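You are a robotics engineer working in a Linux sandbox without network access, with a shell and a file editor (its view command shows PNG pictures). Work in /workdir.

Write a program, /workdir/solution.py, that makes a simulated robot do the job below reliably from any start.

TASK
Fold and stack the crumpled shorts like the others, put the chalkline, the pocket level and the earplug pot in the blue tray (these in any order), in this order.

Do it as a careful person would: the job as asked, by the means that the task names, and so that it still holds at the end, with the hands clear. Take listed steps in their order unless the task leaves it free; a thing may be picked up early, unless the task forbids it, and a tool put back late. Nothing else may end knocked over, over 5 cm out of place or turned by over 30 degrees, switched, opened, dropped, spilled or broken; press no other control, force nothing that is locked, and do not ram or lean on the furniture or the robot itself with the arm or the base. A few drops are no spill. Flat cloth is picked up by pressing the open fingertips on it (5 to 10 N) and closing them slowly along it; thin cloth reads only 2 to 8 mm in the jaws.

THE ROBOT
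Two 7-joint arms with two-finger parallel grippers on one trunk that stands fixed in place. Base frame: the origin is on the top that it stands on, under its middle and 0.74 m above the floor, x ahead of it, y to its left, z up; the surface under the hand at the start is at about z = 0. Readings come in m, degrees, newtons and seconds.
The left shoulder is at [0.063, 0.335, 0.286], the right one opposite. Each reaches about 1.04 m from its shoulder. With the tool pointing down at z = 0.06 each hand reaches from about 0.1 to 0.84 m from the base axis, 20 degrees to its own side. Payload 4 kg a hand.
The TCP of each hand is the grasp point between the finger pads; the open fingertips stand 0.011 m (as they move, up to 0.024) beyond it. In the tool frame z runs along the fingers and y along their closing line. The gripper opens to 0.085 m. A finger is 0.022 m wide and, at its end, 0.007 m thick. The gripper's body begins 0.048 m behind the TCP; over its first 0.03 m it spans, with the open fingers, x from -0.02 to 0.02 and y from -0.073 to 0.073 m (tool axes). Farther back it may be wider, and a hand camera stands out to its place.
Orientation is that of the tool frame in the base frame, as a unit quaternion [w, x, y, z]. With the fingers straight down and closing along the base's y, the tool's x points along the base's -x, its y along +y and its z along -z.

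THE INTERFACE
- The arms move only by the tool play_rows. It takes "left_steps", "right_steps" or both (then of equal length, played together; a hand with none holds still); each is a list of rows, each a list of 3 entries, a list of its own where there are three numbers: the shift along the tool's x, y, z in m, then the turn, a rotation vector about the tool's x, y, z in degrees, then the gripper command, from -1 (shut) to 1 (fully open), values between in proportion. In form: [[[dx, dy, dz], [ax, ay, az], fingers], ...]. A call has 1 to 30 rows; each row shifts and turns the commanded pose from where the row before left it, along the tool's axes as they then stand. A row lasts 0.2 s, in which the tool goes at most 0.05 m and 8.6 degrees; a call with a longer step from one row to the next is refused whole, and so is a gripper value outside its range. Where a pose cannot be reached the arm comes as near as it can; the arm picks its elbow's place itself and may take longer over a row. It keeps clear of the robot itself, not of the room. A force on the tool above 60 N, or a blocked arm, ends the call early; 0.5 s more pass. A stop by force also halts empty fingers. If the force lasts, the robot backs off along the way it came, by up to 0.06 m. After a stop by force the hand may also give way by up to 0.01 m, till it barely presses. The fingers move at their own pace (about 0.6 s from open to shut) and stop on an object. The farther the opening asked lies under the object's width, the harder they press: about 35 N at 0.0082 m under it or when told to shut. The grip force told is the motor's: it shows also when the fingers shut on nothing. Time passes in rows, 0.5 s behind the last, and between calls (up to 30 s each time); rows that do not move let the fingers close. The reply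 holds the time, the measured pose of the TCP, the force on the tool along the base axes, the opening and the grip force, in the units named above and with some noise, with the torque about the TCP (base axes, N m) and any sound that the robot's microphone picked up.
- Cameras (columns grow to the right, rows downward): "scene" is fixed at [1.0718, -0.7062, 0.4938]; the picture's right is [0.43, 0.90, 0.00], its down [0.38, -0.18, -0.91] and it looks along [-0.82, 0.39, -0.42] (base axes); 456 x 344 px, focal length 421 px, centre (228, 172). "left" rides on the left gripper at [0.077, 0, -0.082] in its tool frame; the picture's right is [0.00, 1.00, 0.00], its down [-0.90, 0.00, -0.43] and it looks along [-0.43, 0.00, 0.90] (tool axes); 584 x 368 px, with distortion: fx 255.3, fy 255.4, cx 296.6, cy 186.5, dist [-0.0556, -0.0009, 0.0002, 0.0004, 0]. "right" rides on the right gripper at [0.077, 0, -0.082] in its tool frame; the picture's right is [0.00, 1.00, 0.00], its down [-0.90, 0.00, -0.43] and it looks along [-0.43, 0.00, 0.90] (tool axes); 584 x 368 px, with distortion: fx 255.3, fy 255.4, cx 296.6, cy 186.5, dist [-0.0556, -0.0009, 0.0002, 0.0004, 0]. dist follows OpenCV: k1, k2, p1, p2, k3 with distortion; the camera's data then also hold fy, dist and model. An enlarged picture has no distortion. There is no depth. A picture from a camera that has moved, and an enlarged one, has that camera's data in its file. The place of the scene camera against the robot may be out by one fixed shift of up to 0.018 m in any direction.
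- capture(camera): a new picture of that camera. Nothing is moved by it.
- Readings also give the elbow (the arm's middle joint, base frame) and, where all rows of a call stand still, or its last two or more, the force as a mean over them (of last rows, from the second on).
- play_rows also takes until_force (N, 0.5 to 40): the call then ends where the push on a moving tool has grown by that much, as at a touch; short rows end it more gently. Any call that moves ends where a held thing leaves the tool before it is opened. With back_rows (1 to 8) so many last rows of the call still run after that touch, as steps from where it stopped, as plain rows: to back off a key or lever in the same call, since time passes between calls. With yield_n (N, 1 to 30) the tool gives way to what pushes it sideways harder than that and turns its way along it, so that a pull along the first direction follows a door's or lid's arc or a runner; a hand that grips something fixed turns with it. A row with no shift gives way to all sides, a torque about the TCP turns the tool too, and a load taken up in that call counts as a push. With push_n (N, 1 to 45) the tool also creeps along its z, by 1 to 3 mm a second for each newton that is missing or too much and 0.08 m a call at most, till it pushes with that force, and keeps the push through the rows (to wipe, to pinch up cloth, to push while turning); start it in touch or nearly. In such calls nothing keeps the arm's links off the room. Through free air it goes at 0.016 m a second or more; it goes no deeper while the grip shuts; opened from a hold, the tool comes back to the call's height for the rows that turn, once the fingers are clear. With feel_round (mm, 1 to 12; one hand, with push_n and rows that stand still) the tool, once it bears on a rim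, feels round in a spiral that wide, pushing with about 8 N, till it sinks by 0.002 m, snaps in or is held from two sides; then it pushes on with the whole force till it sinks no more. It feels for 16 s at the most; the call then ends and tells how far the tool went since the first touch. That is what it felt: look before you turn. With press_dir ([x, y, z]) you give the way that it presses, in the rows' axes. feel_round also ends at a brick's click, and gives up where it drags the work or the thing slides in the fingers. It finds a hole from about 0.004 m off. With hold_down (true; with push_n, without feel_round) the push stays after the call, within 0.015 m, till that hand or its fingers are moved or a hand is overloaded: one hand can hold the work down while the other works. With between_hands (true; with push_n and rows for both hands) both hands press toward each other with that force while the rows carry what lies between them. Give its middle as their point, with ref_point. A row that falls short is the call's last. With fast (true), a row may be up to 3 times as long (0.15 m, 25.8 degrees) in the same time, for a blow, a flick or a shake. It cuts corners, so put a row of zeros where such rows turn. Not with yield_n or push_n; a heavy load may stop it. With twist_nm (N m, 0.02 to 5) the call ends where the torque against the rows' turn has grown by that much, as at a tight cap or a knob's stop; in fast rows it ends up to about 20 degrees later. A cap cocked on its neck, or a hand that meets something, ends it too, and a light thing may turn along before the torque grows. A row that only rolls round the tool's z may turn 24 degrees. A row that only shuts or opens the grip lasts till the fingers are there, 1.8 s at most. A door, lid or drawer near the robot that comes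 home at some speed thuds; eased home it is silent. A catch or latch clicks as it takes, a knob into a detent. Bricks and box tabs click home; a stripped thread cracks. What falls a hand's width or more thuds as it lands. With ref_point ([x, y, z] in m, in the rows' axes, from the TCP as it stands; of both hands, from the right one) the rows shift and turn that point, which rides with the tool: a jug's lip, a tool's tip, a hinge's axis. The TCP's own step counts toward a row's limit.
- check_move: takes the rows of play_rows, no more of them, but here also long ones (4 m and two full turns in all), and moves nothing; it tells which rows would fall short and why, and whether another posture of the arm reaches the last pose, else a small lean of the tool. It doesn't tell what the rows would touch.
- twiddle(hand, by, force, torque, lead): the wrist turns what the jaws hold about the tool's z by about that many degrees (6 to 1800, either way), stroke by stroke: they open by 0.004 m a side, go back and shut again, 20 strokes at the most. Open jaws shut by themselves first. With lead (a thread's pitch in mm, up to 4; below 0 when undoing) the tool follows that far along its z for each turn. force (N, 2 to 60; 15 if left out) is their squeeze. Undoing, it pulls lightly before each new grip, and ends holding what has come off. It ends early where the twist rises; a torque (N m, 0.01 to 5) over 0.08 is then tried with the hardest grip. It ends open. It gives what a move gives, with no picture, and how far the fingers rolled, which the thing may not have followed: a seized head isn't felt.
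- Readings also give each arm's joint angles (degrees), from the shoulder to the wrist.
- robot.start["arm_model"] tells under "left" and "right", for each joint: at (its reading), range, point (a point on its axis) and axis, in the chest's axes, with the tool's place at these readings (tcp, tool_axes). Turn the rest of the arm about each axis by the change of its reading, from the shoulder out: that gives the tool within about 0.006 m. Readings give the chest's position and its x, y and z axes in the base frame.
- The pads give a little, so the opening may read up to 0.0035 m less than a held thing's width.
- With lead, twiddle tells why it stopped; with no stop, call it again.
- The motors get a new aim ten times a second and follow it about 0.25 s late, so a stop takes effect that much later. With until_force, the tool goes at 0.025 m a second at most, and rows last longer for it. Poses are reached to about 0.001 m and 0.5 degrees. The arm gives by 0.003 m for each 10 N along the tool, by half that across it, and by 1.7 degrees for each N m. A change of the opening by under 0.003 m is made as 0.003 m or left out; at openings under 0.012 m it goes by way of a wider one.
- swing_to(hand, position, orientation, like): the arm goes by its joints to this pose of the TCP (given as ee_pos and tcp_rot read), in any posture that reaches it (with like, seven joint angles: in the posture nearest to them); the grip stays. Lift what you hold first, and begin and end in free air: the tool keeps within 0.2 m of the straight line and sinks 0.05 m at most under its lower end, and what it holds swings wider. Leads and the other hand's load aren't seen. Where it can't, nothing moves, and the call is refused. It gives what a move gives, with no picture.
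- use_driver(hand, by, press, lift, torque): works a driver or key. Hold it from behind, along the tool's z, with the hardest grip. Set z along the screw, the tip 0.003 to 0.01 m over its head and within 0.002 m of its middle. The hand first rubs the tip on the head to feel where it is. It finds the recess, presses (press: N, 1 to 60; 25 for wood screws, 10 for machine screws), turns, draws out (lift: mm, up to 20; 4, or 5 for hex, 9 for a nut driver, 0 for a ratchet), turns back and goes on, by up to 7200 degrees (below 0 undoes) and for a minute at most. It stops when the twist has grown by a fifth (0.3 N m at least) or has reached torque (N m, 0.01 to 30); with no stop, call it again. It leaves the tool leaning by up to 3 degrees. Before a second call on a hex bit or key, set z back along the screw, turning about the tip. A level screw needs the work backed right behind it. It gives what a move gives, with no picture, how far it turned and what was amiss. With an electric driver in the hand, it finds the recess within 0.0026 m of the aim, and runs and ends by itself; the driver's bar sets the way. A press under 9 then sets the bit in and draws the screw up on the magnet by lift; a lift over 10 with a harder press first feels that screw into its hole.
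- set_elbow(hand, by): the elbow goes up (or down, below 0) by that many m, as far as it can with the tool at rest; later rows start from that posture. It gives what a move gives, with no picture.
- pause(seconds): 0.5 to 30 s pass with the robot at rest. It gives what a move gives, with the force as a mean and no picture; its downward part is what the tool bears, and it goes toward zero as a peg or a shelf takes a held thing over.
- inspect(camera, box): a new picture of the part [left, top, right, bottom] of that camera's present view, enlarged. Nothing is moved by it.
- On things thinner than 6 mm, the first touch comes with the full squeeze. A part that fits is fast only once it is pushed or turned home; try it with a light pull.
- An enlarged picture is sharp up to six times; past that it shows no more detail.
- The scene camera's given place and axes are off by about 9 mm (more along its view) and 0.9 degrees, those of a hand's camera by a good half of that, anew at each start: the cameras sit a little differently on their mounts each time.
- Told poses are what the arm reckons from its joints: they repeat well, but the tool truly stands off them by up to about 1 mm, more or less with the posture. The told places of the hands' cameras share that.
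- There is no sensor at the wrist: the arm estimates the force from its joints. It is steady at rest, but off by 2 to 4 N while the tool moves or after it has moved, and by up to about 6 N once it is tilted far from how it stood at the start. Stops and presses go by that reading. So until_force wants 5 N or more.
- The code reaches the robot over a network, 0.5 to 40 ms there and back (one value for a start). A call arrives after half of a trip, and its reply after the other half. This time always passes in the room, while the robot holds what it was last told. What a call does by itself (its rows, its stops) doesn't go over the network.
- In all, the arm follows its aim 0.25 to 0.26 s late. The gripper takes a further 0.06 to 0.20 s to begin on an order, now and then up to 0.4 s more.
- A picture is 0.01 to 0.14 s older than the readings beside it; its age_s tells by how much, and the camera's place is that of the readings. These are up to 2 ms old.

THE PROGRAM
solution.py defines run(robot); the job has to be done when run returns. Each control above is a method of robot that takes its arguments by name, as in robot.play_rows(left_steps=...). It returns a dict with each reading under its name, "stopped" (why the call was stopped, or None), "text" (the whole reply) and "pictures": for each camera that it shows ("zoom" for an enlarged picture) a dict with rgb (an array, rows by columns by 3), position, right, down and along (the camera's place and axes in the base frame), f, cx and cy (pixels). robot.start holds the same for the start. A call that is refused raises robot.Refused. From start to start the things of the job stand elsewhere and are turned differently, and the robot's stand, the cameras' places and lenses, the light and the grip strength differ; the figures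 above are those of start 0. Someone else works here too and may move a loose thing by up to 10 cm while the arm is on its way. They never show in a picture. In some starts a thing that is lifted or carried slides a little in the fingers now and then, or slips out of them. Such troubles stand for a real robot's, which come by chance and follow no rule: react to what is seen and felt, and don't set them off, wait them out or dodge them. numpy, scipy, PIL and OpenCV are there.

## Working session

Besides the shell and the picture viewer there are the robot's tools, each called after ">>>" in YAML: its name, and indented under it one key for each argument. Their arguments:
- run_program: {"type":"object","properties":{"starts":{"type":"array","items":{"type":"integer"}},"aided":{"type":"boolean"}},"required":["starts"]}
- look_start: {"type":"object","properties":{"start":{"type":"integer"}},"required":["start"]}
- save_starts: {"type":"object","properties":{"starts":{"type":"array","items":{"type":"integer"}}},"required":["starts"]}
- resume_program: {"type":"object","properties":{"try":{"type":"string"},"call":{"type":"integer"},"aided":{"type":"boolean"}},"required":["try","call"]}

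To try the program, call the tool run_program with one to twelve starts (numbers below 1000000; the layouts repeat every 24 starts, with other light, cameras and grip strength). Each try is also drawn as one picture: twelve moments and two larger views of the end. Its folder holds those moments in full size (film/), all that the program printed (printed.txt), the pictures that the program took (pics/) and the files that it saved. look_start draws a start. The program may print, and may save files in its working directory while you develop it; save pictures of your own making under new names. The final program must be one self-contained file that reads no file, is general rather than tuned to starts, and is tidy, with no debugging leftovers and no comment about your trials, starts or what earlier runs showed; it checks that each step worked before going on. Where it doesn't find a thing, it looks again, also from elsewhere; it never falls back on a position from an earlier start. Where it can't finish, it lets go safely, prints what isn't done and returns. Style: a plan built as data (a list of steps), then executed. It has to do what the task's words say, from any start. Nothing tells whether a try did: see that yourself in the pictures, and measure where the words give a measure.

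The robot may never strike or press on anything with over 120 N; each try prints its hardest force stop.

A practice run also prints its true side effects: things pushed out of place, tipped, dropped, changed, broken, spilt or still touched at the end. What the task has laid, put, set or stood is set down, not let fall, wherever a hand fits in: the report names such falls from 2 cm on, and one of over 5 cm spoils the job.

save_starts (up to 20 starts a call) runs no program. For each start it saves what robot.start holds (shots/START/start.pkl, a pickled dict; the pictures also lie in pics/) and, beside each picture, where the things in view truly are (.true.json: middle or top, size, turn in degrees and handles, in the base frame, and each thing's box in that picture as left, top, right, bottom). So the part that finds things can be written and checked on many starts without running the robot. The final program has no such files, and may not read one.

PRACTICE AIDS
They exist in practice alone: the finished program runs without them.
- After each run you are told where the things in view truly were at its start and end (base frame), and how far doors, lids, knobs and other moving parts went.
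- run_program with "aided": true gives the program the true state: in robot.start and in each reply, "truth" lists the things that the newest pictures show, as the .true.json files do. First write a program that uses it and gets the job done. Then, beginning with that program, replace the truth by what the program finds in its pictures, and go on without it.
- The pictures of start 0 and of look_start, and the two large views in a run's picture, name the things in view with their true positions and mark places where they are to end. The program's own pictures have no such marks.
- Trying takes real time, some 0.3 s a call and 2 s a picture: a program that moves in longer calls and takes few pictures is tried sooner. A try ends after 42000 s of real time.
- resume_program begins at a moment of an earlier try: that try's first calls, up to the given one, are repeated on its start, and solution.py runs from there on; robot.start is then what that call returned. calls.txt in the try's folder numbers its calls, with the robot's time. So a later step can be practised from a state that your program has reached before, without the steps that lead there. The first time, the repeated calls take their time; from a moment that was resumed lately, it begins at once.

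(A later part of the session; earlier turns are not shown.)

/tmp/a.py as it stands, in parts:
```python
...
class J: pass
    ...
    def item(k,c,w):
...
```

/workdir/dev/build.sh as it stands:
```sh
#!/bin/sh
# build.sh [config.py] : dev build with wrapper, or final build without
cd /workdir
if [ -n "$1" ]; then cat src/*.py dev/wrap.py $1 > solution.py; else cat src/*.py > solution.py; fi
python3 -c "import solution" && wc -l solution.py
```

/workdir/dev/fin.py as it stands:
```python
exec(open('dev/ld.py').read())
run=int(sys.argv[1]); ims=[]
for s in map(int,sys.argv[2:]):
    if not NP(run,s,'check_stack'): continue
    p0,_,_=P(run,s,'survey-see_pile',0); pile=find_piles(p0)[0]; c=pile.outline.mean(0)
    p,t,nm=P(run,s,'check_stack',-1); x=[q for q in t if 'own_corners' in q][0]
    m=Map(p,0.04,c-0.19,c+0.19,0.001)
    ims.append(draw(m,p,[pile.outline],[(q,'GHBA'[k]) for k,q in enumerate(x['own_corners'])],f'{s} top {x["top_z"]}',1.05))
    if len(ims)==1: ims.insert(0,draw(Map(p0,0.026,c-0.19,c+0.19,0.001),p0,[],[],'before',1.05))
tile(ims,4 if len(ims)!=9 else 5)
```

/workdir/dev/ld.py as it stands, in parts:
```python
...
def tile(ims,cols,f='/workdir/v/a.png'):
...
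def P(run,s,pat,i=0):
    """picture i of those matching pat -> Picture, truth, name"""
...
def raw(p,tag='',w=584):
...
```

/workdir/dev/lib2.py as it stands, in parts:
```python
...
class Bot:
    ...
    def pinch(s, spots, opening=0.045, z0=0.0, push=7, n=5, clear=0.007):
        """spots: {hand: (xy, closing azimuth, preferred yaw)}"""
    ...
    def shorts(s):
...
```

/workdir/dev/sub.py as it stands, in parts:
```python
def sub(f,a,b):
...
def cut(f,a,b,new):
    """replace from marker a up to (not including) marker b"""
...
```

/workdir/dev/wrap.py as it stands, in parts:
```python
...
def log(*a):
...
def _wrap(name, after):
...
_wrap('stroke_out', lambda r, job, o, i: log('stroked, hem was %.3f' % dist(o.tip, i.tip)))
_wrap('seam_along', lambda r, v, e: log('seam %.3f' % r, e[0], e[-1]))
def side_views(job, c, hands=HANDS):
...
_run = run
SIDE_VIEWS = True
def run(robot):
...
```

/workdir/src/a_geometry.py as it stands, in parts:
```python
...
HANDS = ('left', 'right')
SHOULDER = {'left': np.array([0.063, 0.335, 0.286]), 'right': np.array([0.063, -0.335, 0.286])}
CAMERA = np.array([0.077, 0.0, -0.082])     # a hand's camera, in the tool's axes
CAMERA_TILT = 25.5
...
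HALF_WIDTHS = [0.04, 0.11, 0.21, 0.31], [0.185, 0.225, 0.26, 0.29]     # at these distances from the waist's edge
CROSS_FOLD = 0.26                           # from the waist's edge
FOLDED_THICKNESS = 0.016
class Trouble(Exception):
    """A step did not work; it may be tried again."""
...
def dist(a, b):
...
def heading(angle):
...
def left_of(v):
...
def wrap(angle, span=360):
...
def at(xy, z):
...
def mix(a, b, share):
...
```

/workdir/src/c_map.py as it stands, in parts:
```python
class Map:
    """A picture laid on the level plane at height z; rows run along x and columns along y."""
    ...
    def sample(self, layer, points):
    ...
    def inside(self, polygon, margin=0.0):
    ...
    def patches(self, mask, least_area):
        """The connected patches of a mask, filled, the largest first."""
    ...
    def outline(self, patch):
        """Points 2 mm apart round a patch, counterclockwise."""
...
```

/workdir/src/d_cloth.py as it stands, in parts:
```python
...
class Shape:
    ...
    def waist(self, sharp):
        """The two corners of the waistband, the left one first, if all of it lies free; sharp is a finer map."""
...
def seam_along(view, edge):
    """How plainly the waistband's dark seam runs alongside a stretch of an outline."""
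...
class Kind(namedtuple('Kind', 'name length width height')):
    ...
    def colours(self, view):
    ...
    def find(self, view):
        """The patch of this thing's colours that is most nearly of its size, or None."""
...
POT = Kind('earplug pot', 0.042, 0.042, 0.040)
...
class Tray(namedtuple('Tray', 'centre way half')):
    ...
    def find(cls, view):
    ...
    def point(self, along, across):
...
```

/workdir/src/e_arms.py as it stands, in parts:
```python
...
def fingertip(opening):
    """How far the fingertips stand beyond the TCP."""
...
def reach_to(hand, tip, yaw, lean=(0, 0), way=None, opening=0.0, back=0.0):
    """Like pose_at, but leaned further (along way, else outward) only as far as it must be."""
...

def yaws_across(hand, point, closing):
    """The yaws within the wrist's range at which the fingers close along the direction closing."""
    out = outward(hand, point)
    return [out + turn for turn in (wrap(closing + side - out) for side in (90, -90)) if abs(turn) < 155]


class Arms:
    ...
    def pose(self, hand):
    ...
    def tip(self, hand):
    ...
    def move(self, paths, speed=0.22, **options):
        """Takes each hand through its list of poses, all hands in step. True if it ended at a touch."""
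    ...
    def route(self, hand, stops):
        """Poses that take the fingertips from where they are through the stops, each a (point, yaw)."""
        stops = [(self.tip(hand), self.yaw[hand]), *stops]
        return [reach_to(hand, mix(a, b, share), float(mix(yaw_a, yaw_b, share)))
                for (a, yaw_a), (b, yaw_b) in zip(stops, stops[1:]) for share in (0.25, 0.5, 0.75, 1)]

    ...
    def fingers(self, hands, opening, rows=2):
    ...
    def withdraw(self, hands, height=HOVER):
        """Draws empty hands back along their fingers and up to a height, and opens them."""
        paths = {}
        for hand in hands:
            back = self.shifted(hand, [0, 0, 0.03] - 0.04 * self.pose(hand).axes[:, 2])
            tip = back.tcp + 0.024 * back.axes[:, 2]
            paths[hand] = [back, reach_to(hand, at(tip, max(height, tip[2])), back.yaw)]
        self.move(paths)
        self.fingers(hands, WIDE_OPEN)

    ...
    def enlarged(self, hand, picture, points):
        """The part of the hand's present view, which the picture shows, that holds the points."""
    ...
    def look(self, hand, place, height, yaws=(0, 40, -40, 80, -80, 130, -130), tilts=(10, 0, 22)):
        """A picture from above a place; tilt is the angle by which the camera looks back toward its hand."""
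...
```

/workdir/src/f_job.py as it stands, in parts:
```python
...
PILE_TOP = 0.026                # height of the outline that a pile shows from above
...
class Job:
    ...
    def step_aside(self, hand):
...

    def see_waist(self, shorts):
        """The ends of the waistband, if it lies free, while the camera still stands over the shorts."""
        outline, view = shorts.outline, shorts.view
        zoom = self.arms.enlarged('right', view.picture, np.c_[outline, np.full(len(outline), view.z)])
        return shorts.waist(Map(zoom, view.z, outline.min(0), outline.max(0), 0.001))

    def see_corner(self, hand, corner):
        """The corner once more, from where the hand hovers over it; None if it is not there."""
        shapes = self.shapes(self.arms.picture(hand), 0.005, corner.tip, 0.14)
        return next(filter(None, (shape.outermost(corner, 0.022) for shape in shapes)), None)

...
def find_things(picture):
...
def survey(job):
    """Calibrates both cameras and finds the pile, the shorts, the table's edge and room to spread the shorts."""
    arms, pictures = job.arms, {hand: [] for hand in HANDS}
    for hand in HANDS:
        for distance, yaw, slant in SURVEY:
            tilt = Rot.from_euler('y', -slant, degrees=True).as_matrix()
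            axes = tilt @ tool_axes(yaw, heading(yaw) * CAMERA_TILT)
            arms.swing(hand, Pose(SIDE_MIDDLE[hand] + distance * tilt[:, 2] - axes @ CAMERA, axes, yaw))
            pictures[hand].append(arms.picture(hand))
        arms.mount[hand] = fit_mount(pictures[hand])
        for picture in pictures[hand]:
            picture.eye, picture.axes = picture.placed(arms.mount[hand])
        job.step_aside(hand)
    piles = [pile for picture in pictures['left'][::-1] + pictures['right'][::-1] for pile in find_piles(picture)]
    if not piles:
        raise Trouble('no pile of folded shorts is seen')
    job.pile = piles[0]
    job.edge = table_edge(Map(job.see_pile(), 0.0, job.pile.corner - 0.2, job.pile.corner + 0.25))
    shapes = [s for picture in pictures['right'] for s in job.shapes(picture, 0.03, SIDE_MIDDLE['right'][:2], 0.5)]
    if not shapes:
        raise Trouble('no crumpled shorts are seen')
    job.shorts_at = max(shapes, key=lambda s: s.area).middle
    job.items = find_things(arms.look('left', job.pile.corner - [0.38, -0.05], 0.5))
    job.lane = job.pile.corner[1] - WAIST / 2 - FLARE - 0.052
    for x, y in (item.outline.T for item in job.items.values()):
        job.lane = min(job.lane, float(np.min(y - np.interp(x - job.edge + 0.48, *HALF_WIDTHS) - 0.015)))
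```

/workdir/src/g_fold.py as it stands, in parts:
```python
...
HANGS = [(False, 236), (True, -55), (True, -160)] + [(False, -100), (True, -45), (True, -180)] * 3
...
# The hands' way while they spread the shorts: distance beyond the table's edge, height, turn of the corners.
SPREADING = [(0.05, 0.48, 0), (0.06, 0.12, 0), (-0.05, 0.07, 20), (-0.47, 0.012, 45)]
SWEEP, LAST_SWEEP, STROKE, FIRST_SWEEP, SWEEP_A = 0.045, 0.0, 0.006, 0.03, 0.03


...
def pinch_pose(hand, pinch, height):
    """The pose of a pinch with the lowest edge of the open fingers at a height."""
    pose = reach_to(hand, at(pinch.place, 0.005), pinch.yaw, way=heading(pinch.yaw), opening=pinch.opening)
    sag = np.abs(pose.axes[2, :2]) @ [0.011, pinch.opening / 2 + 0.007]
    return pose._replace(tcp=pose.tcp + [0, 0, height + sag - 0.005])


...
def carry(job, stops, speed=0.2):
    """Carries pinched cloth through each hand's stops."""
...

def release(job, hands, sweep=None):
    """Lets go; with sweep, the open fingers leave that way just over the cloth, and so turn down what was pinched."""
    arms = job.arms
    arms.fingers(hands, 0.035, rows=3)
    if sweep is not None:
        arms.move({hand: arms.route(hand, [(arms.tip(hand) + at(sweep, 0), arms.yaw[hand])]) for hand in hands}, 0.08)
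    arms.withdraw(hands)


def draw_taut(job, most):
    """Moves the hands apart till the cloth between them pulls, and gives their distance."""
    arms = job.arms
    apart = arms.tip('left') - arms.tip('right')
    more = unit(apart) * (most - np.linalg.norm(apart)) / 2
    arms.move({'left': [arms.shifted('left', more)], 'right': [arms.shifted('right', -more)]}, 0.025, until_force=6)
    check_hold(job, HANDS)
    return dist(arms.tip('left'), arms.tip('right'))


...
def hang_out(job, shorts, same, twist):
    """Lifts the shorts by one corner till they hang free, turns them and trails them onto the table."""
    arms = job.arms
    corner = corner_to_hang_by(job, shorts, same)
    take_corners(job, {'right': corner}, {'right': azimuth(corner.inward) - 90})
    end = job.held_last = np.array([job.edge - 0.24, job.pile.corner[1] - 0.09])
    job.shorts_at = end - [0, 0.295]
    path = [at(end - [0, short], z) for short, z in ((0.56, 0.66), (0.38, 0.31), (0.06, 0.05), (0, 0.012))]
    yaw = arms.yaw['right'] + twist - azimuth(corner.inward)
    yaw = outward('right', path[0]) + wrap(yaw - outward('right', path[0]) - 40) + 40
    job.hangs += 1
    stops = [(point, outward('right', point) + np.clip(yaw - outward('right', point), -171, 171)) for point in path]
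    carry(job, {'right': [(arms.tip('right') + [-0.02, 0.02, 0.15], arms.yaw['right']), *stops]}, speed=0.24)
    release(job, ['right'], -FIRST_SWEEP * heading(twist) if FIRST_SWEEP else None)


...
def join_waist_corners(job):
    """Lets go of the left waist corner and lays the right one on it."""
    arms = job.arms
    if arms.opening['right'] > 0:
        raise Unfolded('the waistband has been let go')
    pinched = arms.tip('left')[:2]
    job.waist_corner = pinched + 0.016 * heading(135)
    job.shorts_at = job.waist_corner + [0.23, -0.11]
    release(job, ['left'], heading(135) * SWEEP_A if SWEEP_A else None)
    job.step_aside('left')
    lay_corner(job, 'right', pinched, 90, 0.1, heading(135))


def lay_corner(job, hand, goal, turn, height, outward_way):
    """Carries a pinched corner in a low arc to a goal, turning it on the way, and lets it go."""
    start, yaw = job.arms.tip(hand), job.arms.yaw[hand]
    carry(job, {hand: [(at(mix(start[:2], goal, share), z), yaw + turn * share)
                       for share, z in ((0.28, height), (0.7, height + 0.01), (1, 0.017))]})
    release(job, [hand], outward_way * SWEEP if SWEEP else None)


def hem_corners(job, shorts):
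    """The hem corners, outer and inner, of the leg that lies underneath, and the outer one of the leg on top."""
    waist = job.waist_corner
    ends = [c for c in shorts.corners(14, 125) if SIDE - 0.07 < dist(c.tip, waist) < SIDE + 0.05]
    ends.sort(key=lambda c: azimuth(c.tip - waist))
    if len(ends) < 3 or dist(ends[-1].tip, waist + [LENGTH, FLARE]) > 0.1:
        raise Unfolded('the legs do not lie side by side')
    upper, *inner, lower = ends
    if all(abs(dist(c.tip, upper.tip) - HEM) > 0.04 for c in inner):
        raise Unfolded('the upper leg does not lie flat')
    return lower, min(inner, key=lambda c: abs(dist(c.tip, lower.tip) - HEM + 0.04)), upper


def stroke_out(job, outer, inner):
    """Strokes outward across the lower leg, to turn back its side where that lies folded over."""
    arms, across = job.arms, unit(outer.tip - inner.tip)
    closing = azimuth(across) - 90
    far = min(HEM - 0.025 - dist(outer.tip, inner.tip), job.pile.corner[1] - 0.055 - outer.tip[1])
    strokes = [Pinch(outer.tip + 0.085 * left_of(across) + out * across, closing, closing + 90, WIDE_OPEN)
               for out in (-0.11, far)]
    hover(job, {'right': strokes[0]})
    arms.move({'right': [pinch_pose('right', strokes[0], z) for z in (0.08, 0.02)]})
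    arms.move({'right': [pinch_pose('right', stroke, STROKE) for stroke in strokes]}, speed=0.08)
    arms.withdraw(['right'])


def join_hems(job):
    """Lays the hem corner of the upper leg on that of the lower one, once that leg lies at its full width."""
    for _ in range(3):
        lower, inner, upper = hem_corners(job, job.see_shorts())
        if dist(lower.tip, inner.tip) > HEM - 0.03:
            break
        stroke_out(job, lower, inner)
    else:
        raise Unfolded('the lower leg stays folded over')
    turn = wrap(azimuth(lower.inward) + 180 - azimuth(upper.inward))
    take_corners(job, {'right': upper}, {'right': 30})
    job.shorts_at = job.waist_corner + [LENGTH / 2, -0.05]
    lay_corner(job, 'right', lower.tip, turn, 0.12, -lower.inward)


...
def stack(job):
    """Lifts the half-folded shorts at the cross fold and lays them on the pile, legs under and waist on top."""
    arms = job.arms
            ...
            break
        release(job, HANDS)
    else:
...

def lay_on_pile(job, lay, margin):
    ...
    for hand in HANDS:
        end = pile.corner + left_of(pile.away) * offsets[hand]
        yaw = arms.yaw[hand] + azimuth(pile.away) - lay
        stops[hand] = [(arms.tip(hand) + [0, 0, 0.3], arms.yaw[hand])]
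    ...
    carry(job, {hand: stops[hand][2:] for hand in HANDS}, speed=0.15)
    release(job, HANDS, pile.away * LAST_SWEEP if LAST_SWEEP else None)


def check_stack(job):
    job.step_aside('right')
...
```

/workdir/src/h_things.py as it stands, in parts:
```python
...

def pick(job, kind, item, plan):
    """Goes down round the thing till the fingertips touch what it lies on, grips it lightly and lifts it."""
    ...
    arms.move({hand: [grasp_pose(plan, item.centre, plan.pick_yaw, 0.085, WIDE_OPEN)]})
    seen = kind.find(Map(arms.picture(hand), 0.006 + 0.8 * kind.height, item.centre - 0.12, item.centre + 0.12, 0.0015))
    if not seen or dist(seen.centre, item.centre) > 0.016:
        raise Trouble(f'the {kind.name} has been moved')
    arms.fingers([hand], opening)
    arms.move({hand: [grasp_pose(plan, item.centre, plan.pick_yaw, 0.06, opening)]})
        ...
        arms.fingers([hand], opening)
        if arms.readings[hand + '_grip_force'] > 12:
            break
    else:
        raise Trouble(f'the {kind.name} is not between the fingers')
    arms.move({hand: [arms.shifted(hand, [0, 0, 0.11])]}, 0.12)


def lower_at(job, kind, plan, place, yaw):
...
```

View /workdir/v/a.png

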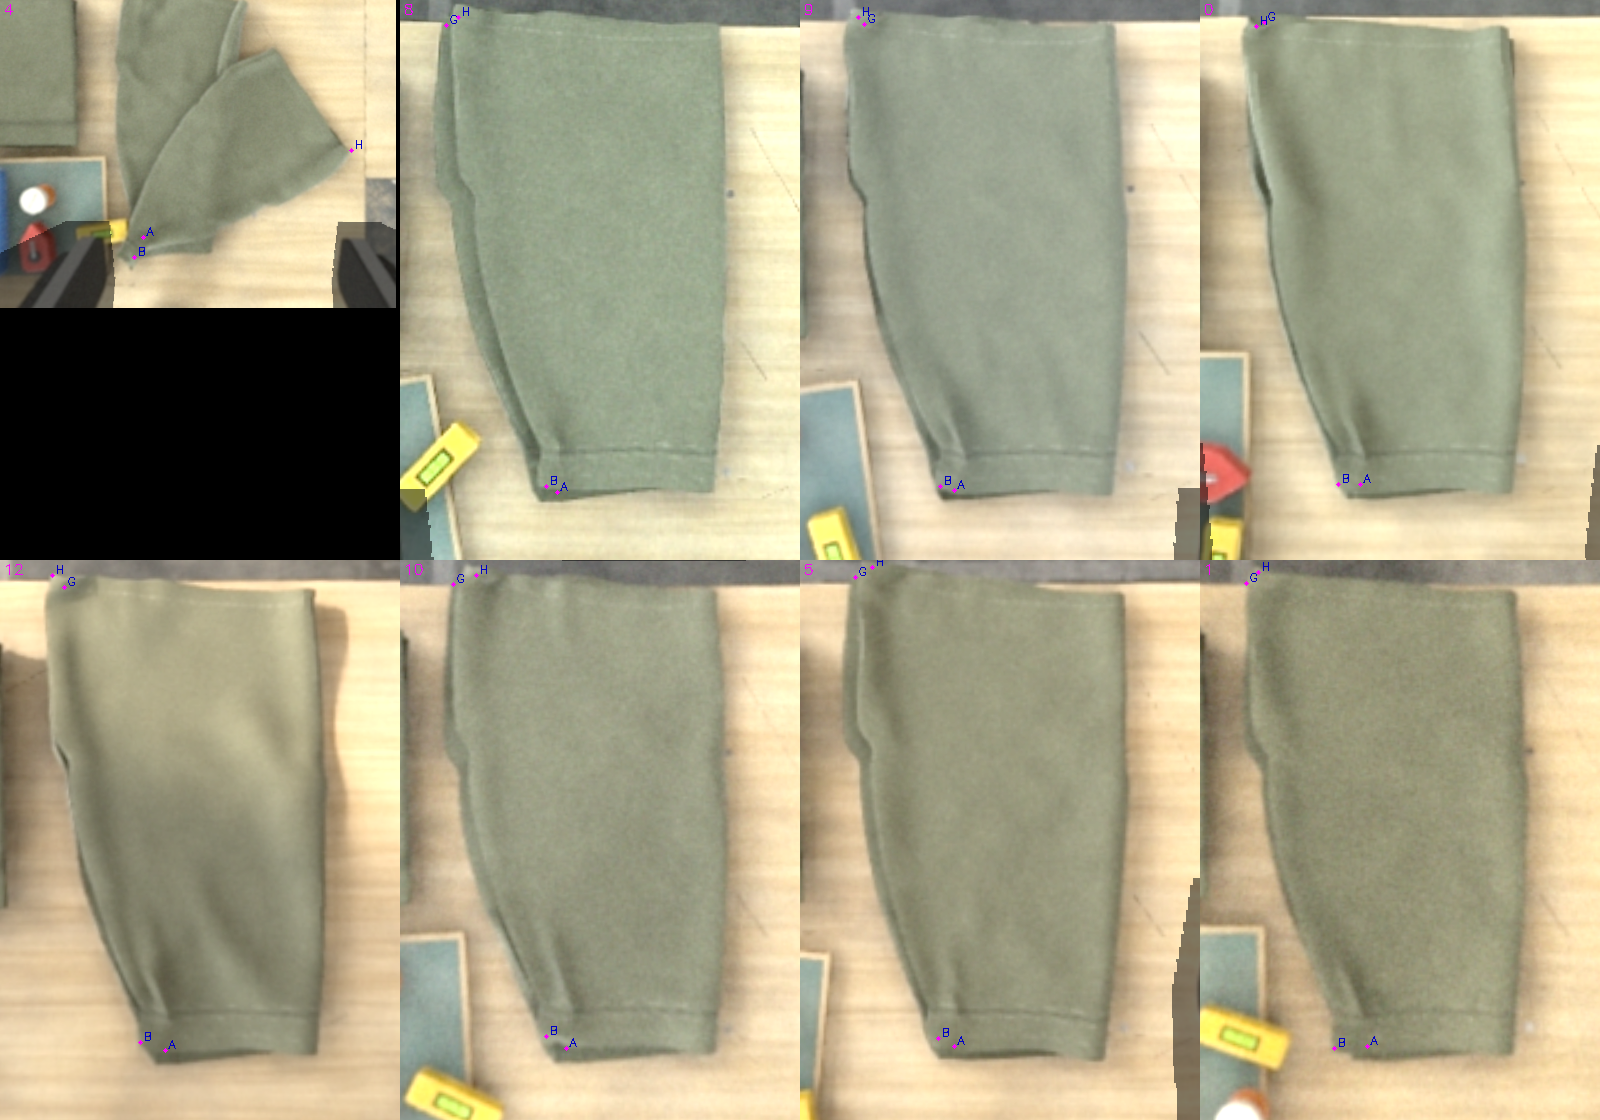

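```bash
cd /workdir && sed -n 58,72p runs/015_start4/calls.txt | cut -c1-200; ls runs/015_start4/film runs/015_start0/p | tail -32 | tr '\n' ' '; grep -E "picked|lowered|thud|left the tool" runs/015_start0/log.txt runs/015_start12/log.txt | cut -c1-260; cat > dev/t1.py <<'E'
exec(open('dev/ld.py').read())
ims=[]
for i in range(-3,0):
    p,t,nm=P(15,0,'pick',i); ims.append(raw(p,nm))
p,t,nm=P(15,0,'see_item',-1); ims.append(raw(p,nm))
for f in sorted(glob.glob('runs/015_start4/film/*'))[-4:-2]: ims.append(cv2.resize(cv2.imread(f)[:,:,::-1],(584,440)))
tile(ims,3)
E
python3 dev/t1.py
```

```text
58 157.1 s play_rows
59 163.2 s play_rows
60 163.2 s capture
61 164.8 s play_rows
62 167.1 s play_rows
63 169.4 s play_rows
64 175.1 s swing_to
65 178.1 s play_rows
66 179.6 s play_rows
67 180.7 s play_rows
68 182.2 s play_rows
69 183.8 s play_rows
70 187.0 s swing_to
71 187.1 s capture
72 188.2 s swing_to
035_right_pick-pick.pkl 036_left_see_tray.pkl 037_left_see_tray.pkl 038_left_see_item.pkl 039_right_pick-pick.pkl 040_left_see_tray.pkl 041_left_see_item.pkl 042_right_pick-pick.pkl 043_left_see_tray.pkl 044_left_see_tray.pkl 045_left_see_item.pkl 046_right_pick-pick.pkl 047_left_see_tray.pkl 048_left_see_item.pkl 049_right_pick-pick.pkl 050_left_see_tray.pkl 051_left_see_item.pkl 052_right_pick-pick.pkl  runs/015_start4/film: 00_0s.png 01_25s.png 02_38s.png 03_63s.png 04_74s.png 05_88s.png 06_101s.png 07_122s.png 08_143s.png 09_155s.png 10_175s.png 11_189s.png runs/015_start0/log.txt:325.0 picked chalkline [ 0.222 -0.021] ('right', 0, 82.86696837998994) [0.27  0.175] 90 [('r', [0.222, -0.021, 0.123], 83, 0.05, 20.5)]
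runs/015_start0/log.txt:331.4 lowered True [('r', [0.27, 0.175, 0.016], 90, 0.05, 20.6)]
runs/015_start0/log.txt:374.6 STOP play_rows stopped in row 5 (right hand): the held thing left the tool; the commanded pose is now the
runs/015_start0/log.txt:374.6 heard thud
runs/015_start0/log.txt:374.6 pick raised stopped in row 5 (right hand): the held thing left the tool; the commanded pose is now the measured one
runs/015_start0/log.txt:374.6 !! Trouble stopped in row 5 (right hand): the held thing left the tool; the commanded pose is now the measured one
runs/015_start0/log.txt:418.6 picked pocket level [ 0.13  -0.025] ('right', 0, -17.819556205679064) [0.178 0.179] 90 [('r', [0.131, -0.025, 0.122], -18, 0.0321, 17.0)]
runs/015_start0/log.txt:426.6 lowered True [('r', [0.178, 0.18, 0.016], 90, 0.0321, 17.4)]
runs/015_start12/log.txt:334.4 picked chalkline [0.162 0.231] ('right', 10, 83.19359843046848) [0.286 0.355] 90 [('r', [0.163, 0.231, 0.125], 83, 0.05, 17.5)]
runs/015_start12/log.txt:340.8 lowered True [('r', [0.287, 0.356, 0.018], 90, 0.05, 17.0)]
runs/015_start12/log.txt:384.2 STOP play_rows stopped in row 5 (right hand): the held thing left the tool; the commanded pose is now the
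runs/015_start12/log.txt:384.2 pick raised stopped in row 5 (right hand): the held thing left the tool; the commanded pose is now the measured one
runs/015_start12/log.txt:384.2 !! Trouble stopped in row 5 (right hand): the held thing left the tool; the commanded pose is now the measured one
runs/015_start12/log.txt:426.4 picked pocket level [0.24  0.152] ('right', 10, 114.16390318996872) [0.194 0.359] 91 [('r', [0.24, 0.152, 0.124], 114, 0.032, 16.6)]
runs/015_start12/log.txt:433.1 lowered True [('r', [0.195, 0.361, 0.025], 91, 0.032, 17.5)]
runs/015_start12/log.txt:473.1 picked earplug pot [0.315 0.209] ('right', 18, 90.0) [0.238 0.417] 90 [('r', [0.315, 0.21, 0.125], 90, 0.0418, 17.3)]
runs/015_start12/log.txt:480.1 lowered True [('r', [0.239, 0.418, 0.018], 90, 0.041, 16.7)]
```

View /workdir/v/a.png

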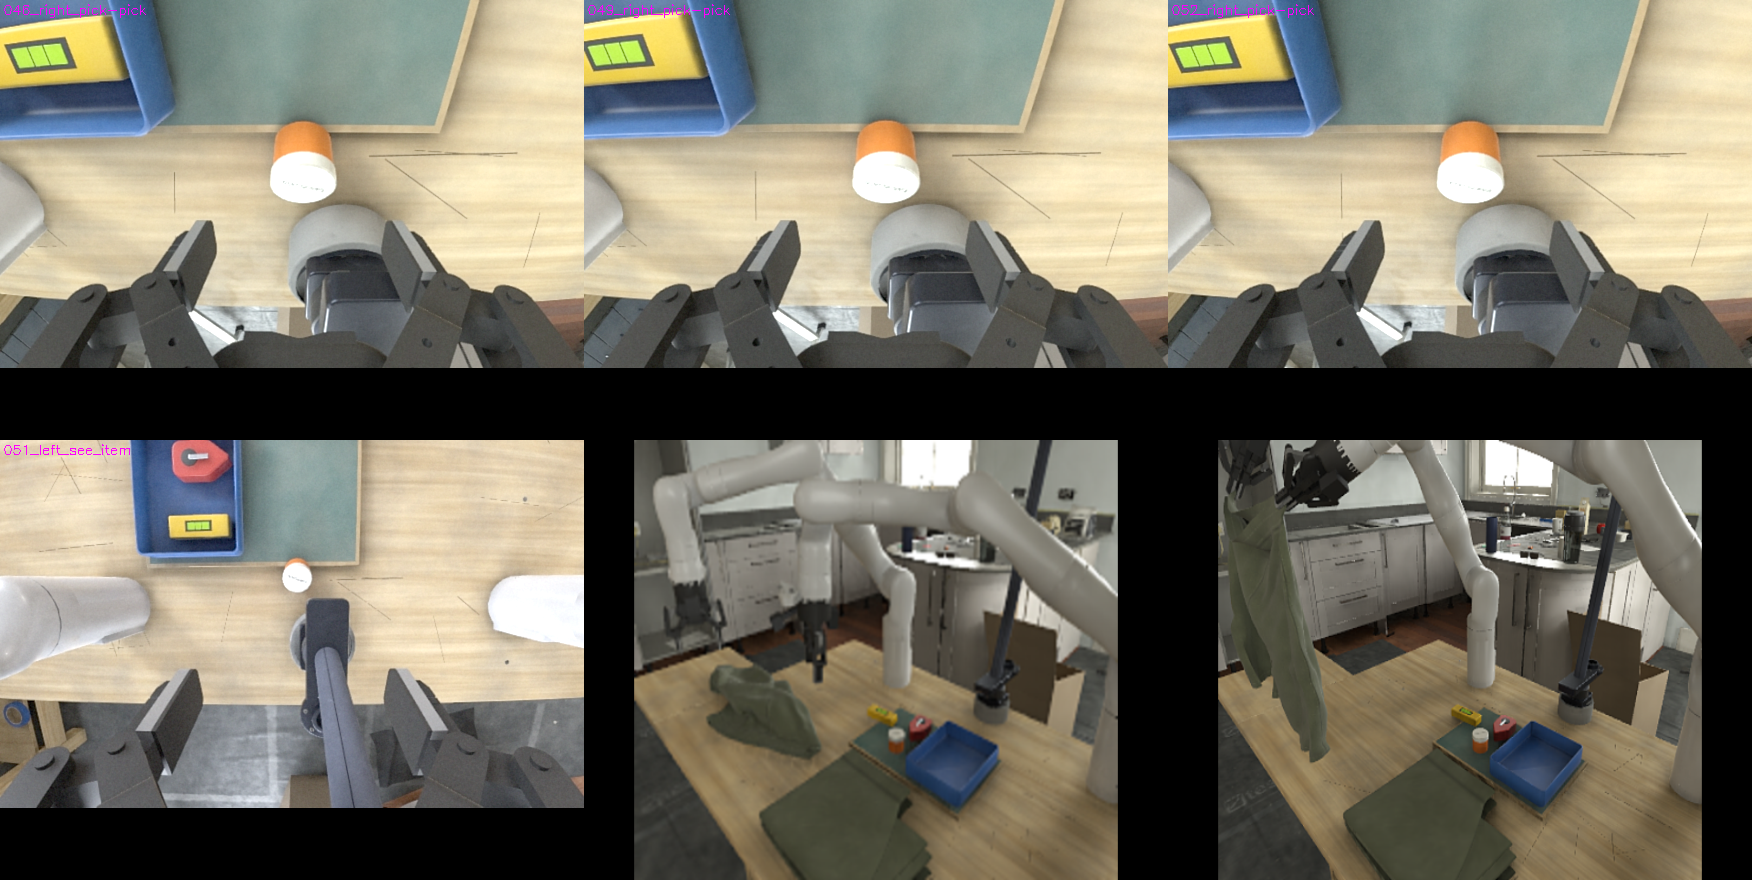

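```bash
cd /workdir && cat > dev/t1.py <<'E'
exec(open('dev/ld.py').read())
for s in (0,8,9,7,12,5,19,10,1):
    fs=sorted(glob.glob(f'runs/015_start{s}/p/*.pkl')); last={}
    for f in fs:
        nm=os.path.basename(f)[:-4]
        if 'see_item' in nm or 'see_tray' in nm:
            p,t,_=P(15,s,nm); last.update(find_things(p))
        if 'pick' in nm:
            p,t,_=P(15,s,nm); tip=p.eye-p.axes@Rot.from_euler('zx',(-90,CAMERA_TILT),degrees=True).as_matrix()@(CAMERA-[0,0,0.085])
            kind=min(last,key=lambda k:dist(last[k].centre,tip[:2])); item=last[kind]
            tr=[q for q in t if q['name']==kind.name][0]
            view=Map(p,0.006+0.8*kind.height,item.centre-0.12,item.centre+0.12,0.0015); seen=kind.find(view)
            mask=kind.colours(view); cover=mask[view.inside(item.outline)].mean()
            print(s,kind.name,'err',(item.centre-tr['centre'][:2]),'hover',seen and (seen.centre-item.centre),'cover %.2f'%cover,'tilt',tr.get('tilt'),'way',item.way)
E
python3 dev/t1.py
```

```text
0 chalkline err [-0.002  0.002] hover [ 0.002 -0.001] cover 0.79 tilt 0 way [0.124 0.992]
0 pocket level err [-0.002  0.001] hover [ 0.001 -0.001] cover 0.90 tilt 0 way [-0.99   0.139]
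0 pocket level err [-0.002  0.002] hover [ 0.001 -0.001] cover 0.90 tilt 0 way [-0.952  0.306]
0 earplug pot err [-0.009  0.002] hover None cover 0.88 tilt 20 way None
0 earplug pot err [-0.009  0.002] hover None cover 0.85 tilt 20 way None
0 earplug pot err [-0.009  0.002] hover None cover 0.87 tilt 20 way None
8 chalkline err [ 0.001 -0.   ] hover [-0.001  0.   ] cover 0.79 tilt 0 way [-0.871  0.491]
8 pocket level err [0.002 0.001] hover [ 0.    -0.002] cover 0.86 tilt 0 way [-0.719  0.696]
8 earplug pot err [ 0.003 -0.   ] hover [-0.002  0.003] cover 0.95 tilt 0 way None
9 chalkline err [0.    0.001] hover [ 0.001 -0.   ] cover 0.79 tilt 0 way [-0.969 -0.246]
9 pocket level err [0.    0.001] hover [ 0.    -0.002] cover 0.88 tilt 0 way [-0.954 -0.299]
9 earplug pot err [0.001 0.001] hover [-0.001  0.001] cover 0.98 tilt 0 way None
7 chalkline err [0.001 0.001] hover [-0.    -0.002] cover 0.80 tilt 0 way [0.13  0.991]
7 pocket level err [-0.001  0.   ] hover [-0.    -0.001] cover 0.90 tilt 0 way [-0.788 -0.616]
7 earplug pot err [ 0. -0.] hover [-0.002 -0.003] cover 0.96 tilt 0 way None
12 chalkline err [-0.001  0.003] hover [ 0.    -0.004] cover 0.77 tilt 0 way [0.119 0.993]
12 pocket level err [-0.002  0.002] hover [ 0.001 -0.003] cover 0.94 tilt 0 way [-0.234  0.972]
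12 pocket level err [-0.001  0.002] hover [ 0.    -0.003] cover 0.94 tilt 0 way [-0.409  0.912]
12 earplug pot err [-0.002  0.002] hover [ 0.001 -0.005] cover 0.84 tilt 0 way None
5 chalkline err [ 0.002 -0.001] hover [-0.002  0.002] cover 0.79 tilt 0 way [-0.924  0.383]
5 pocket level err [ 0.002 -0.001] hover [-0.002  0.   ] cover 0.86 tilt 0 way [-0.991 -0.135]
5 earplug pot err [-0.  0.] hover [0.001 0.002] cover 0.95 tilt 0 way None
19 chalkline err [-0.001  0.001] hover [-0.    -0.002] cover 0.76 tilt 0 way [-0.989 -0.146]
19 pocket level err [0.001 0.   ] hover [ 0.005 -0.007] cover 0.62 tilt 10 way [-0.719  0.695]
19 earplug pot err [0.    0.002] hover [-0.002 -0.003] cover 0.91 tilt 0 way None
10 chalkline err [-0.002  0.   ] hover [ 0.    -0.001] cover 0.78 tilt 0 way [-0.986 -0.167]
10 pocket level err [-0.001 -0.   ] hover [-0.001 -0.002] cover 0.92 tilt 0 way [0.446 0.895]
10 earplug pot err [-0.002  0.001] hover [ 0.001 -0.004] cover 0.94 tilt 0 way None
1 chalkline err [ 0.001 -0.001] hover [0.001 0.002] cover 0.77 tilt 0 way [-0.976  0.216]
1 pocket level err [ 0.    -0.003] hover [0.    0.002] cover 0.94 tilt 0 way [0.354 0.935]
1 earplug pot err [-0.001  0.   ] hover [0.    0.004] cover 0.92 tilt 0 way None
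```

```bash
cd /workdir
cat > dev/t2.py <<'E'
exec(open('dev/sub.py').read())
f='src/e_arms.py'
sub(f,'''def yaws_across(''','''def free_pose(hand, tip, yaw):
    """Like reach_to, but an arm that crosses close in front of the trunk keeps its wrist out ahead."""
    crossing = np.clip(-10 * np.sign(SHOULDER[hand][1]) * tip[1], 0, 1)
    return reach_to(hand, tip, yaw, np.array([crossing * np.interp(tip[0], [0.1, 0.28], [-32, 0]), 0]))


def lowest_at(pose, opening, height):
    """The pose raised or lowered till the lowest edge of the fingers, so far open, is at a height."""
    lowest = pose.tcp[2] - np.abs(pose.axes[2]) @ [0.011, opening / 2 + 0.007, fingertip(opening)]
    return pose._replace(tcp=pose.tcp + [0, 0, height - lowest])


def yaws_across(''')
sub(f,"return [reach_to(hand, mix(a, b, share)","return [free_pose(hand, mix(a, b, share)")
sub(f,"paths[hand] = [back, reach_to(hand,","paths[hand] = [back, free_pose(hand,")
f='src/g_fold.py'
sub(f,"(-0.47, 0.012, 45)]","(-0.48, 0.012, 45)]")
sub(f,"SWEEP, LAST_SWEEP, STROKE, FIRST_SWEEP, SWEEP_A = 0.045, 0.0, 0.006, 0.03, 0.03\n","LETTING_GO = 0.035              # opening at which pinched cloth is free\n")
sub(f,'''    sag = np.abs(pose.axes[2, :2]) @ [0.011, pinch.opening / 2 + 0.007]
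    return pose._replace(tcp=pose.tcp + [0, 0, height + sag - 0.005])
''','''    return lowest_at(pose, pinch.opening, height)
''')
cut(f,"def release(","def draw_taut",'''def release(job, hands):
    job.arms.fingers(hands, LETTING_GO, rows=3)
    job.arms.withdraw(hands)


''')
sub(f,"    release(job, ['right'], -FIRST_SWEEP * heading(twist) if FIRST_SWEEP else None)","    release(job, ['right'])")
sub(f,"    release(job, ['left'], heading(135) * SWEEP_A if SWEEP_A else None)","    release(job, ['left'])")
sub(f,"    release(job, HANDS, pile.away * LAST_SWEEP if LAST_SWEEP else None)","    release(job, HANDS)")
sub(f,"lay_corner(job, 'right', pinched, 90, 0.1, heading(135))","lay_corner(job, pinched - [0.004, 0.016], 90, 0.1, heading(135))")
cut(f,"def lay_corner","def hem_corners",'''def lay_corner(job, goal, turn, height, outward_way):
    """Carries the corner in the right hand in a low arc to a goal, turning it on the way, and lets it go.

    The open fingers leave outward just over the cloth, and so turn down the tip that was pinched.
    """
    arms = job.arms
    start, yaw = arms.tip('right'), arms.yaw['right']
    carry(job, {'right': [(at(mix(start[:2], goal, share), z), yaw + turn * share)
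                          for share, z in ((0.28, height), (0.7, height + 0.01), (1, 0.017))]})
    arms.fingers(['right'], LETTING_GO, rows=3)
    sweep = [arms.pose('right'), *arms.route('right', [(at(goal + 0.045 * outward_way, 0.017), yaw + turn)])]
    arms.move({'right': [lowest_at(pose, LETTING_GO, 0.015) for pose in sweep]}, speed=0.08)
    arms.withdraw(['right'])


''')
sub(f,"pinch_pose('right', stroke, STROKE)","pinch_pose('right', stroke, 0.006)")
sub(f,"lay_corner(job, 'right', lower.tip, turn, 0.12, -lower.inward)","lay_corner(job, lower.tip + [-0.008, 0.005], turn, 0.12, -lower.inward)")
sub(f,"        end = pile.corner + left_of(pile.away) * offsets[hand]\n","        end = pile.corner + left_of(pile.away) * offsets[hand] - pile.away * 0.008 * (hand == 'left')\n")
sub('src/a_geometry.py',"CROSS_FOLD = 0.26  ","CROSS_FOLD = 0.268 ")
sub('src/f_job.py',"x - job.edge + 0.48","x - job.edge + 0.49")
cut(f,"def check_stack",None,'''def faults_on_pile(job):
    """How far the shorts stand out over the pile, and how plainly their waistband's seam lies where the pile's does."""
    pile, middle = job.pile, job.pile.outline.mean(0)
    picture = job.arms.look('left', middle + [0, -0.03], 0.45)
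    view = Map(picture, PILE_TOP + FOLDED_THICKNESS, middle - 0.3, middle + 0.3)
    cloth = [patch for patch in view.patches(view.cloth(), 0.03) if view.sample(patch, [middle])[0] > 0.5]
    if not cloth:
        raise Trouble('the pile is not seen')
    hull = cv2.convexHull((pile.outline * 1000).astype('f4'))
    standing_out = max(-cv2.pointPolygonTest(hull, point.tolist(), True) for point in view.outline(cloth[0]) * 1000)
    band = pile.corner - CROSS_FOLD * pile.away + np.arange(0.16, 0.02, -0.002)[:, None] * left_of(pile.away)
    return standing_out / 1000, job.see_seam('left', picture, band, PILE_TOP + 2 * FOLDED_THICKNESS)


def check_stack(job):
    job.step_aside('right')
    faults_on_pile(job)
''')
f='src/f_job.py'
cut(f,"    def see_waist","    def see_corner",'''    def close_up(self, hand, picture, points, z):
        """A finer map of the part of the hand's present view, which the picture shows, that holds the points."""
        zoom = self.arms.enlarged(hand, picture, np.c_[points, np.full(len(points), z)])
        return Map(zoom, z, points.min(0), points.max(0), 0.001)

    def see_waist(self, shorts):
        """The ends of the waistband, if it lies free, while the camera still stands over the shorts."""
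        return shorts.waist(self.close_up('right', shorts.view.picture, shorts.outline, shorts.view.z))

''')
sub('src/g_fold.py',"    return standing_out / 1000, job.see_seam('left', picture, band, PILE_TOP + 2 * FOLDED_THICKNESS)\n","    return standing_out / 1000, seam_along(job.close_up('left', picture, pile.outline, PILE_TOP + 2 * FOLDED_THICKNESS), band)\n")
f='src/h_things.py'
sub(f,'''    seen = kind.find(Map(arms.picture(hand), 0.006 + 0.8 * kind.height, item.centre - 0.12, item.centre + 0.12, 0.0015))
    if not seen or dist(seen.centre, item.centre) > 0.016:
        raise Trouble(f'the {kind.name} has been moved')
''','''    if not still_there(kind, item, arms.picture(hand)):
        raise Trouble(f'the {kind.name} has been moved')
''')
sub(f,"def pick(job",'''def still_there(kind, item, picture):
    """Whether a near, slanting view shows the thing in its place, or at least its colours all over that place."""
    view = Map(picture, 0.006 + 0.8 * kind.height, item.centre - 0.12, item.centre + 0.12, 0.0015)
    seen = kind.find(view)
    return dist(seen.centre, item.centre) < 0.016 if seen else kind.colours(view)[view.inside(item.outline)].mean() > 0.7


def pick(job''')
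sub(f,"_grip_force'] > 12:\n            break\n    else:\n        raise Trouble(f'the {kind.name} is not between the fingers')\n",
 "_grip_force'] > 12:\n            break\n    else:\n        raise Trouble(f'the {kind.name} is not between the fingers')\n    if kind is not POT:                     # the pot is of thin plastic; the others bear a firmer grip\n        arms.fingers([hand], opening - 0.0035)\n")
sub('dev/wrap.py',"_wrap('seam_along'","_wrap('faults_on_pile', lambda r, job: log('faults %.3f %.3f' % r))\n_wrap('seam_along'")
sub('dev/wrap.py',"SIDE_VIEWS = True","SIDE_VIEWS = False")
E
python3 dev/t2.py; cat > dev/c1.py <<'E'
def configure():
    pass
E
dev/build.sh dev/c1.py && python3 dev/mock2.py 14 | cut -c1-170 | tail -8
```

```text
1324 solution.py
 55.0 carried [('r', [0.686, 0.045, 0.017], -55, 0.005, 30)] [[-43.8, 38.9, -86.3]]
 59.6 half -6.0 [ 0.491 -0.191] [0.524 0.065] area 0.112
 63.5 took [('l', [0.521, 0.037, 0.004], -96, 0.005, 30), ('r', [0.493, -0.171, 0.009], -96, 0.005, 30)] [(0.07, -6), (0.05, -6)]
 67.4 carried [('l', [0.384, 0.378, 0.342], -90, 0.005, 30), ('r', [0.392, 0.168, 0.342], -90, 0.005, 30)] [[15.4, 22.4, -23.6], [-43.8, 38.9, -86.3]]
 70.7 carried [('l', [0.649, 0.379, 0.048], -90, 0.005, 30), ('r', [0.657, 0.169, 0.048], -90, 0.005, 30)] [[15.4, 22.4, -23.6], [-43.8, 38.9, -86.3]]
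 74.0 seam 0.065 [0.404 0.308] [0.404 0.17 ]
 74.0 faults -0.004 0.065
```

```bash
cd /workdir && cat > dev/c1.py <<'E'
def configure():
    globals()['FRESH_STARTS'] = 0; del HANGS[3:]
E
dev/build.sh dev/c1.py
```

```text
1324 solution.py
```

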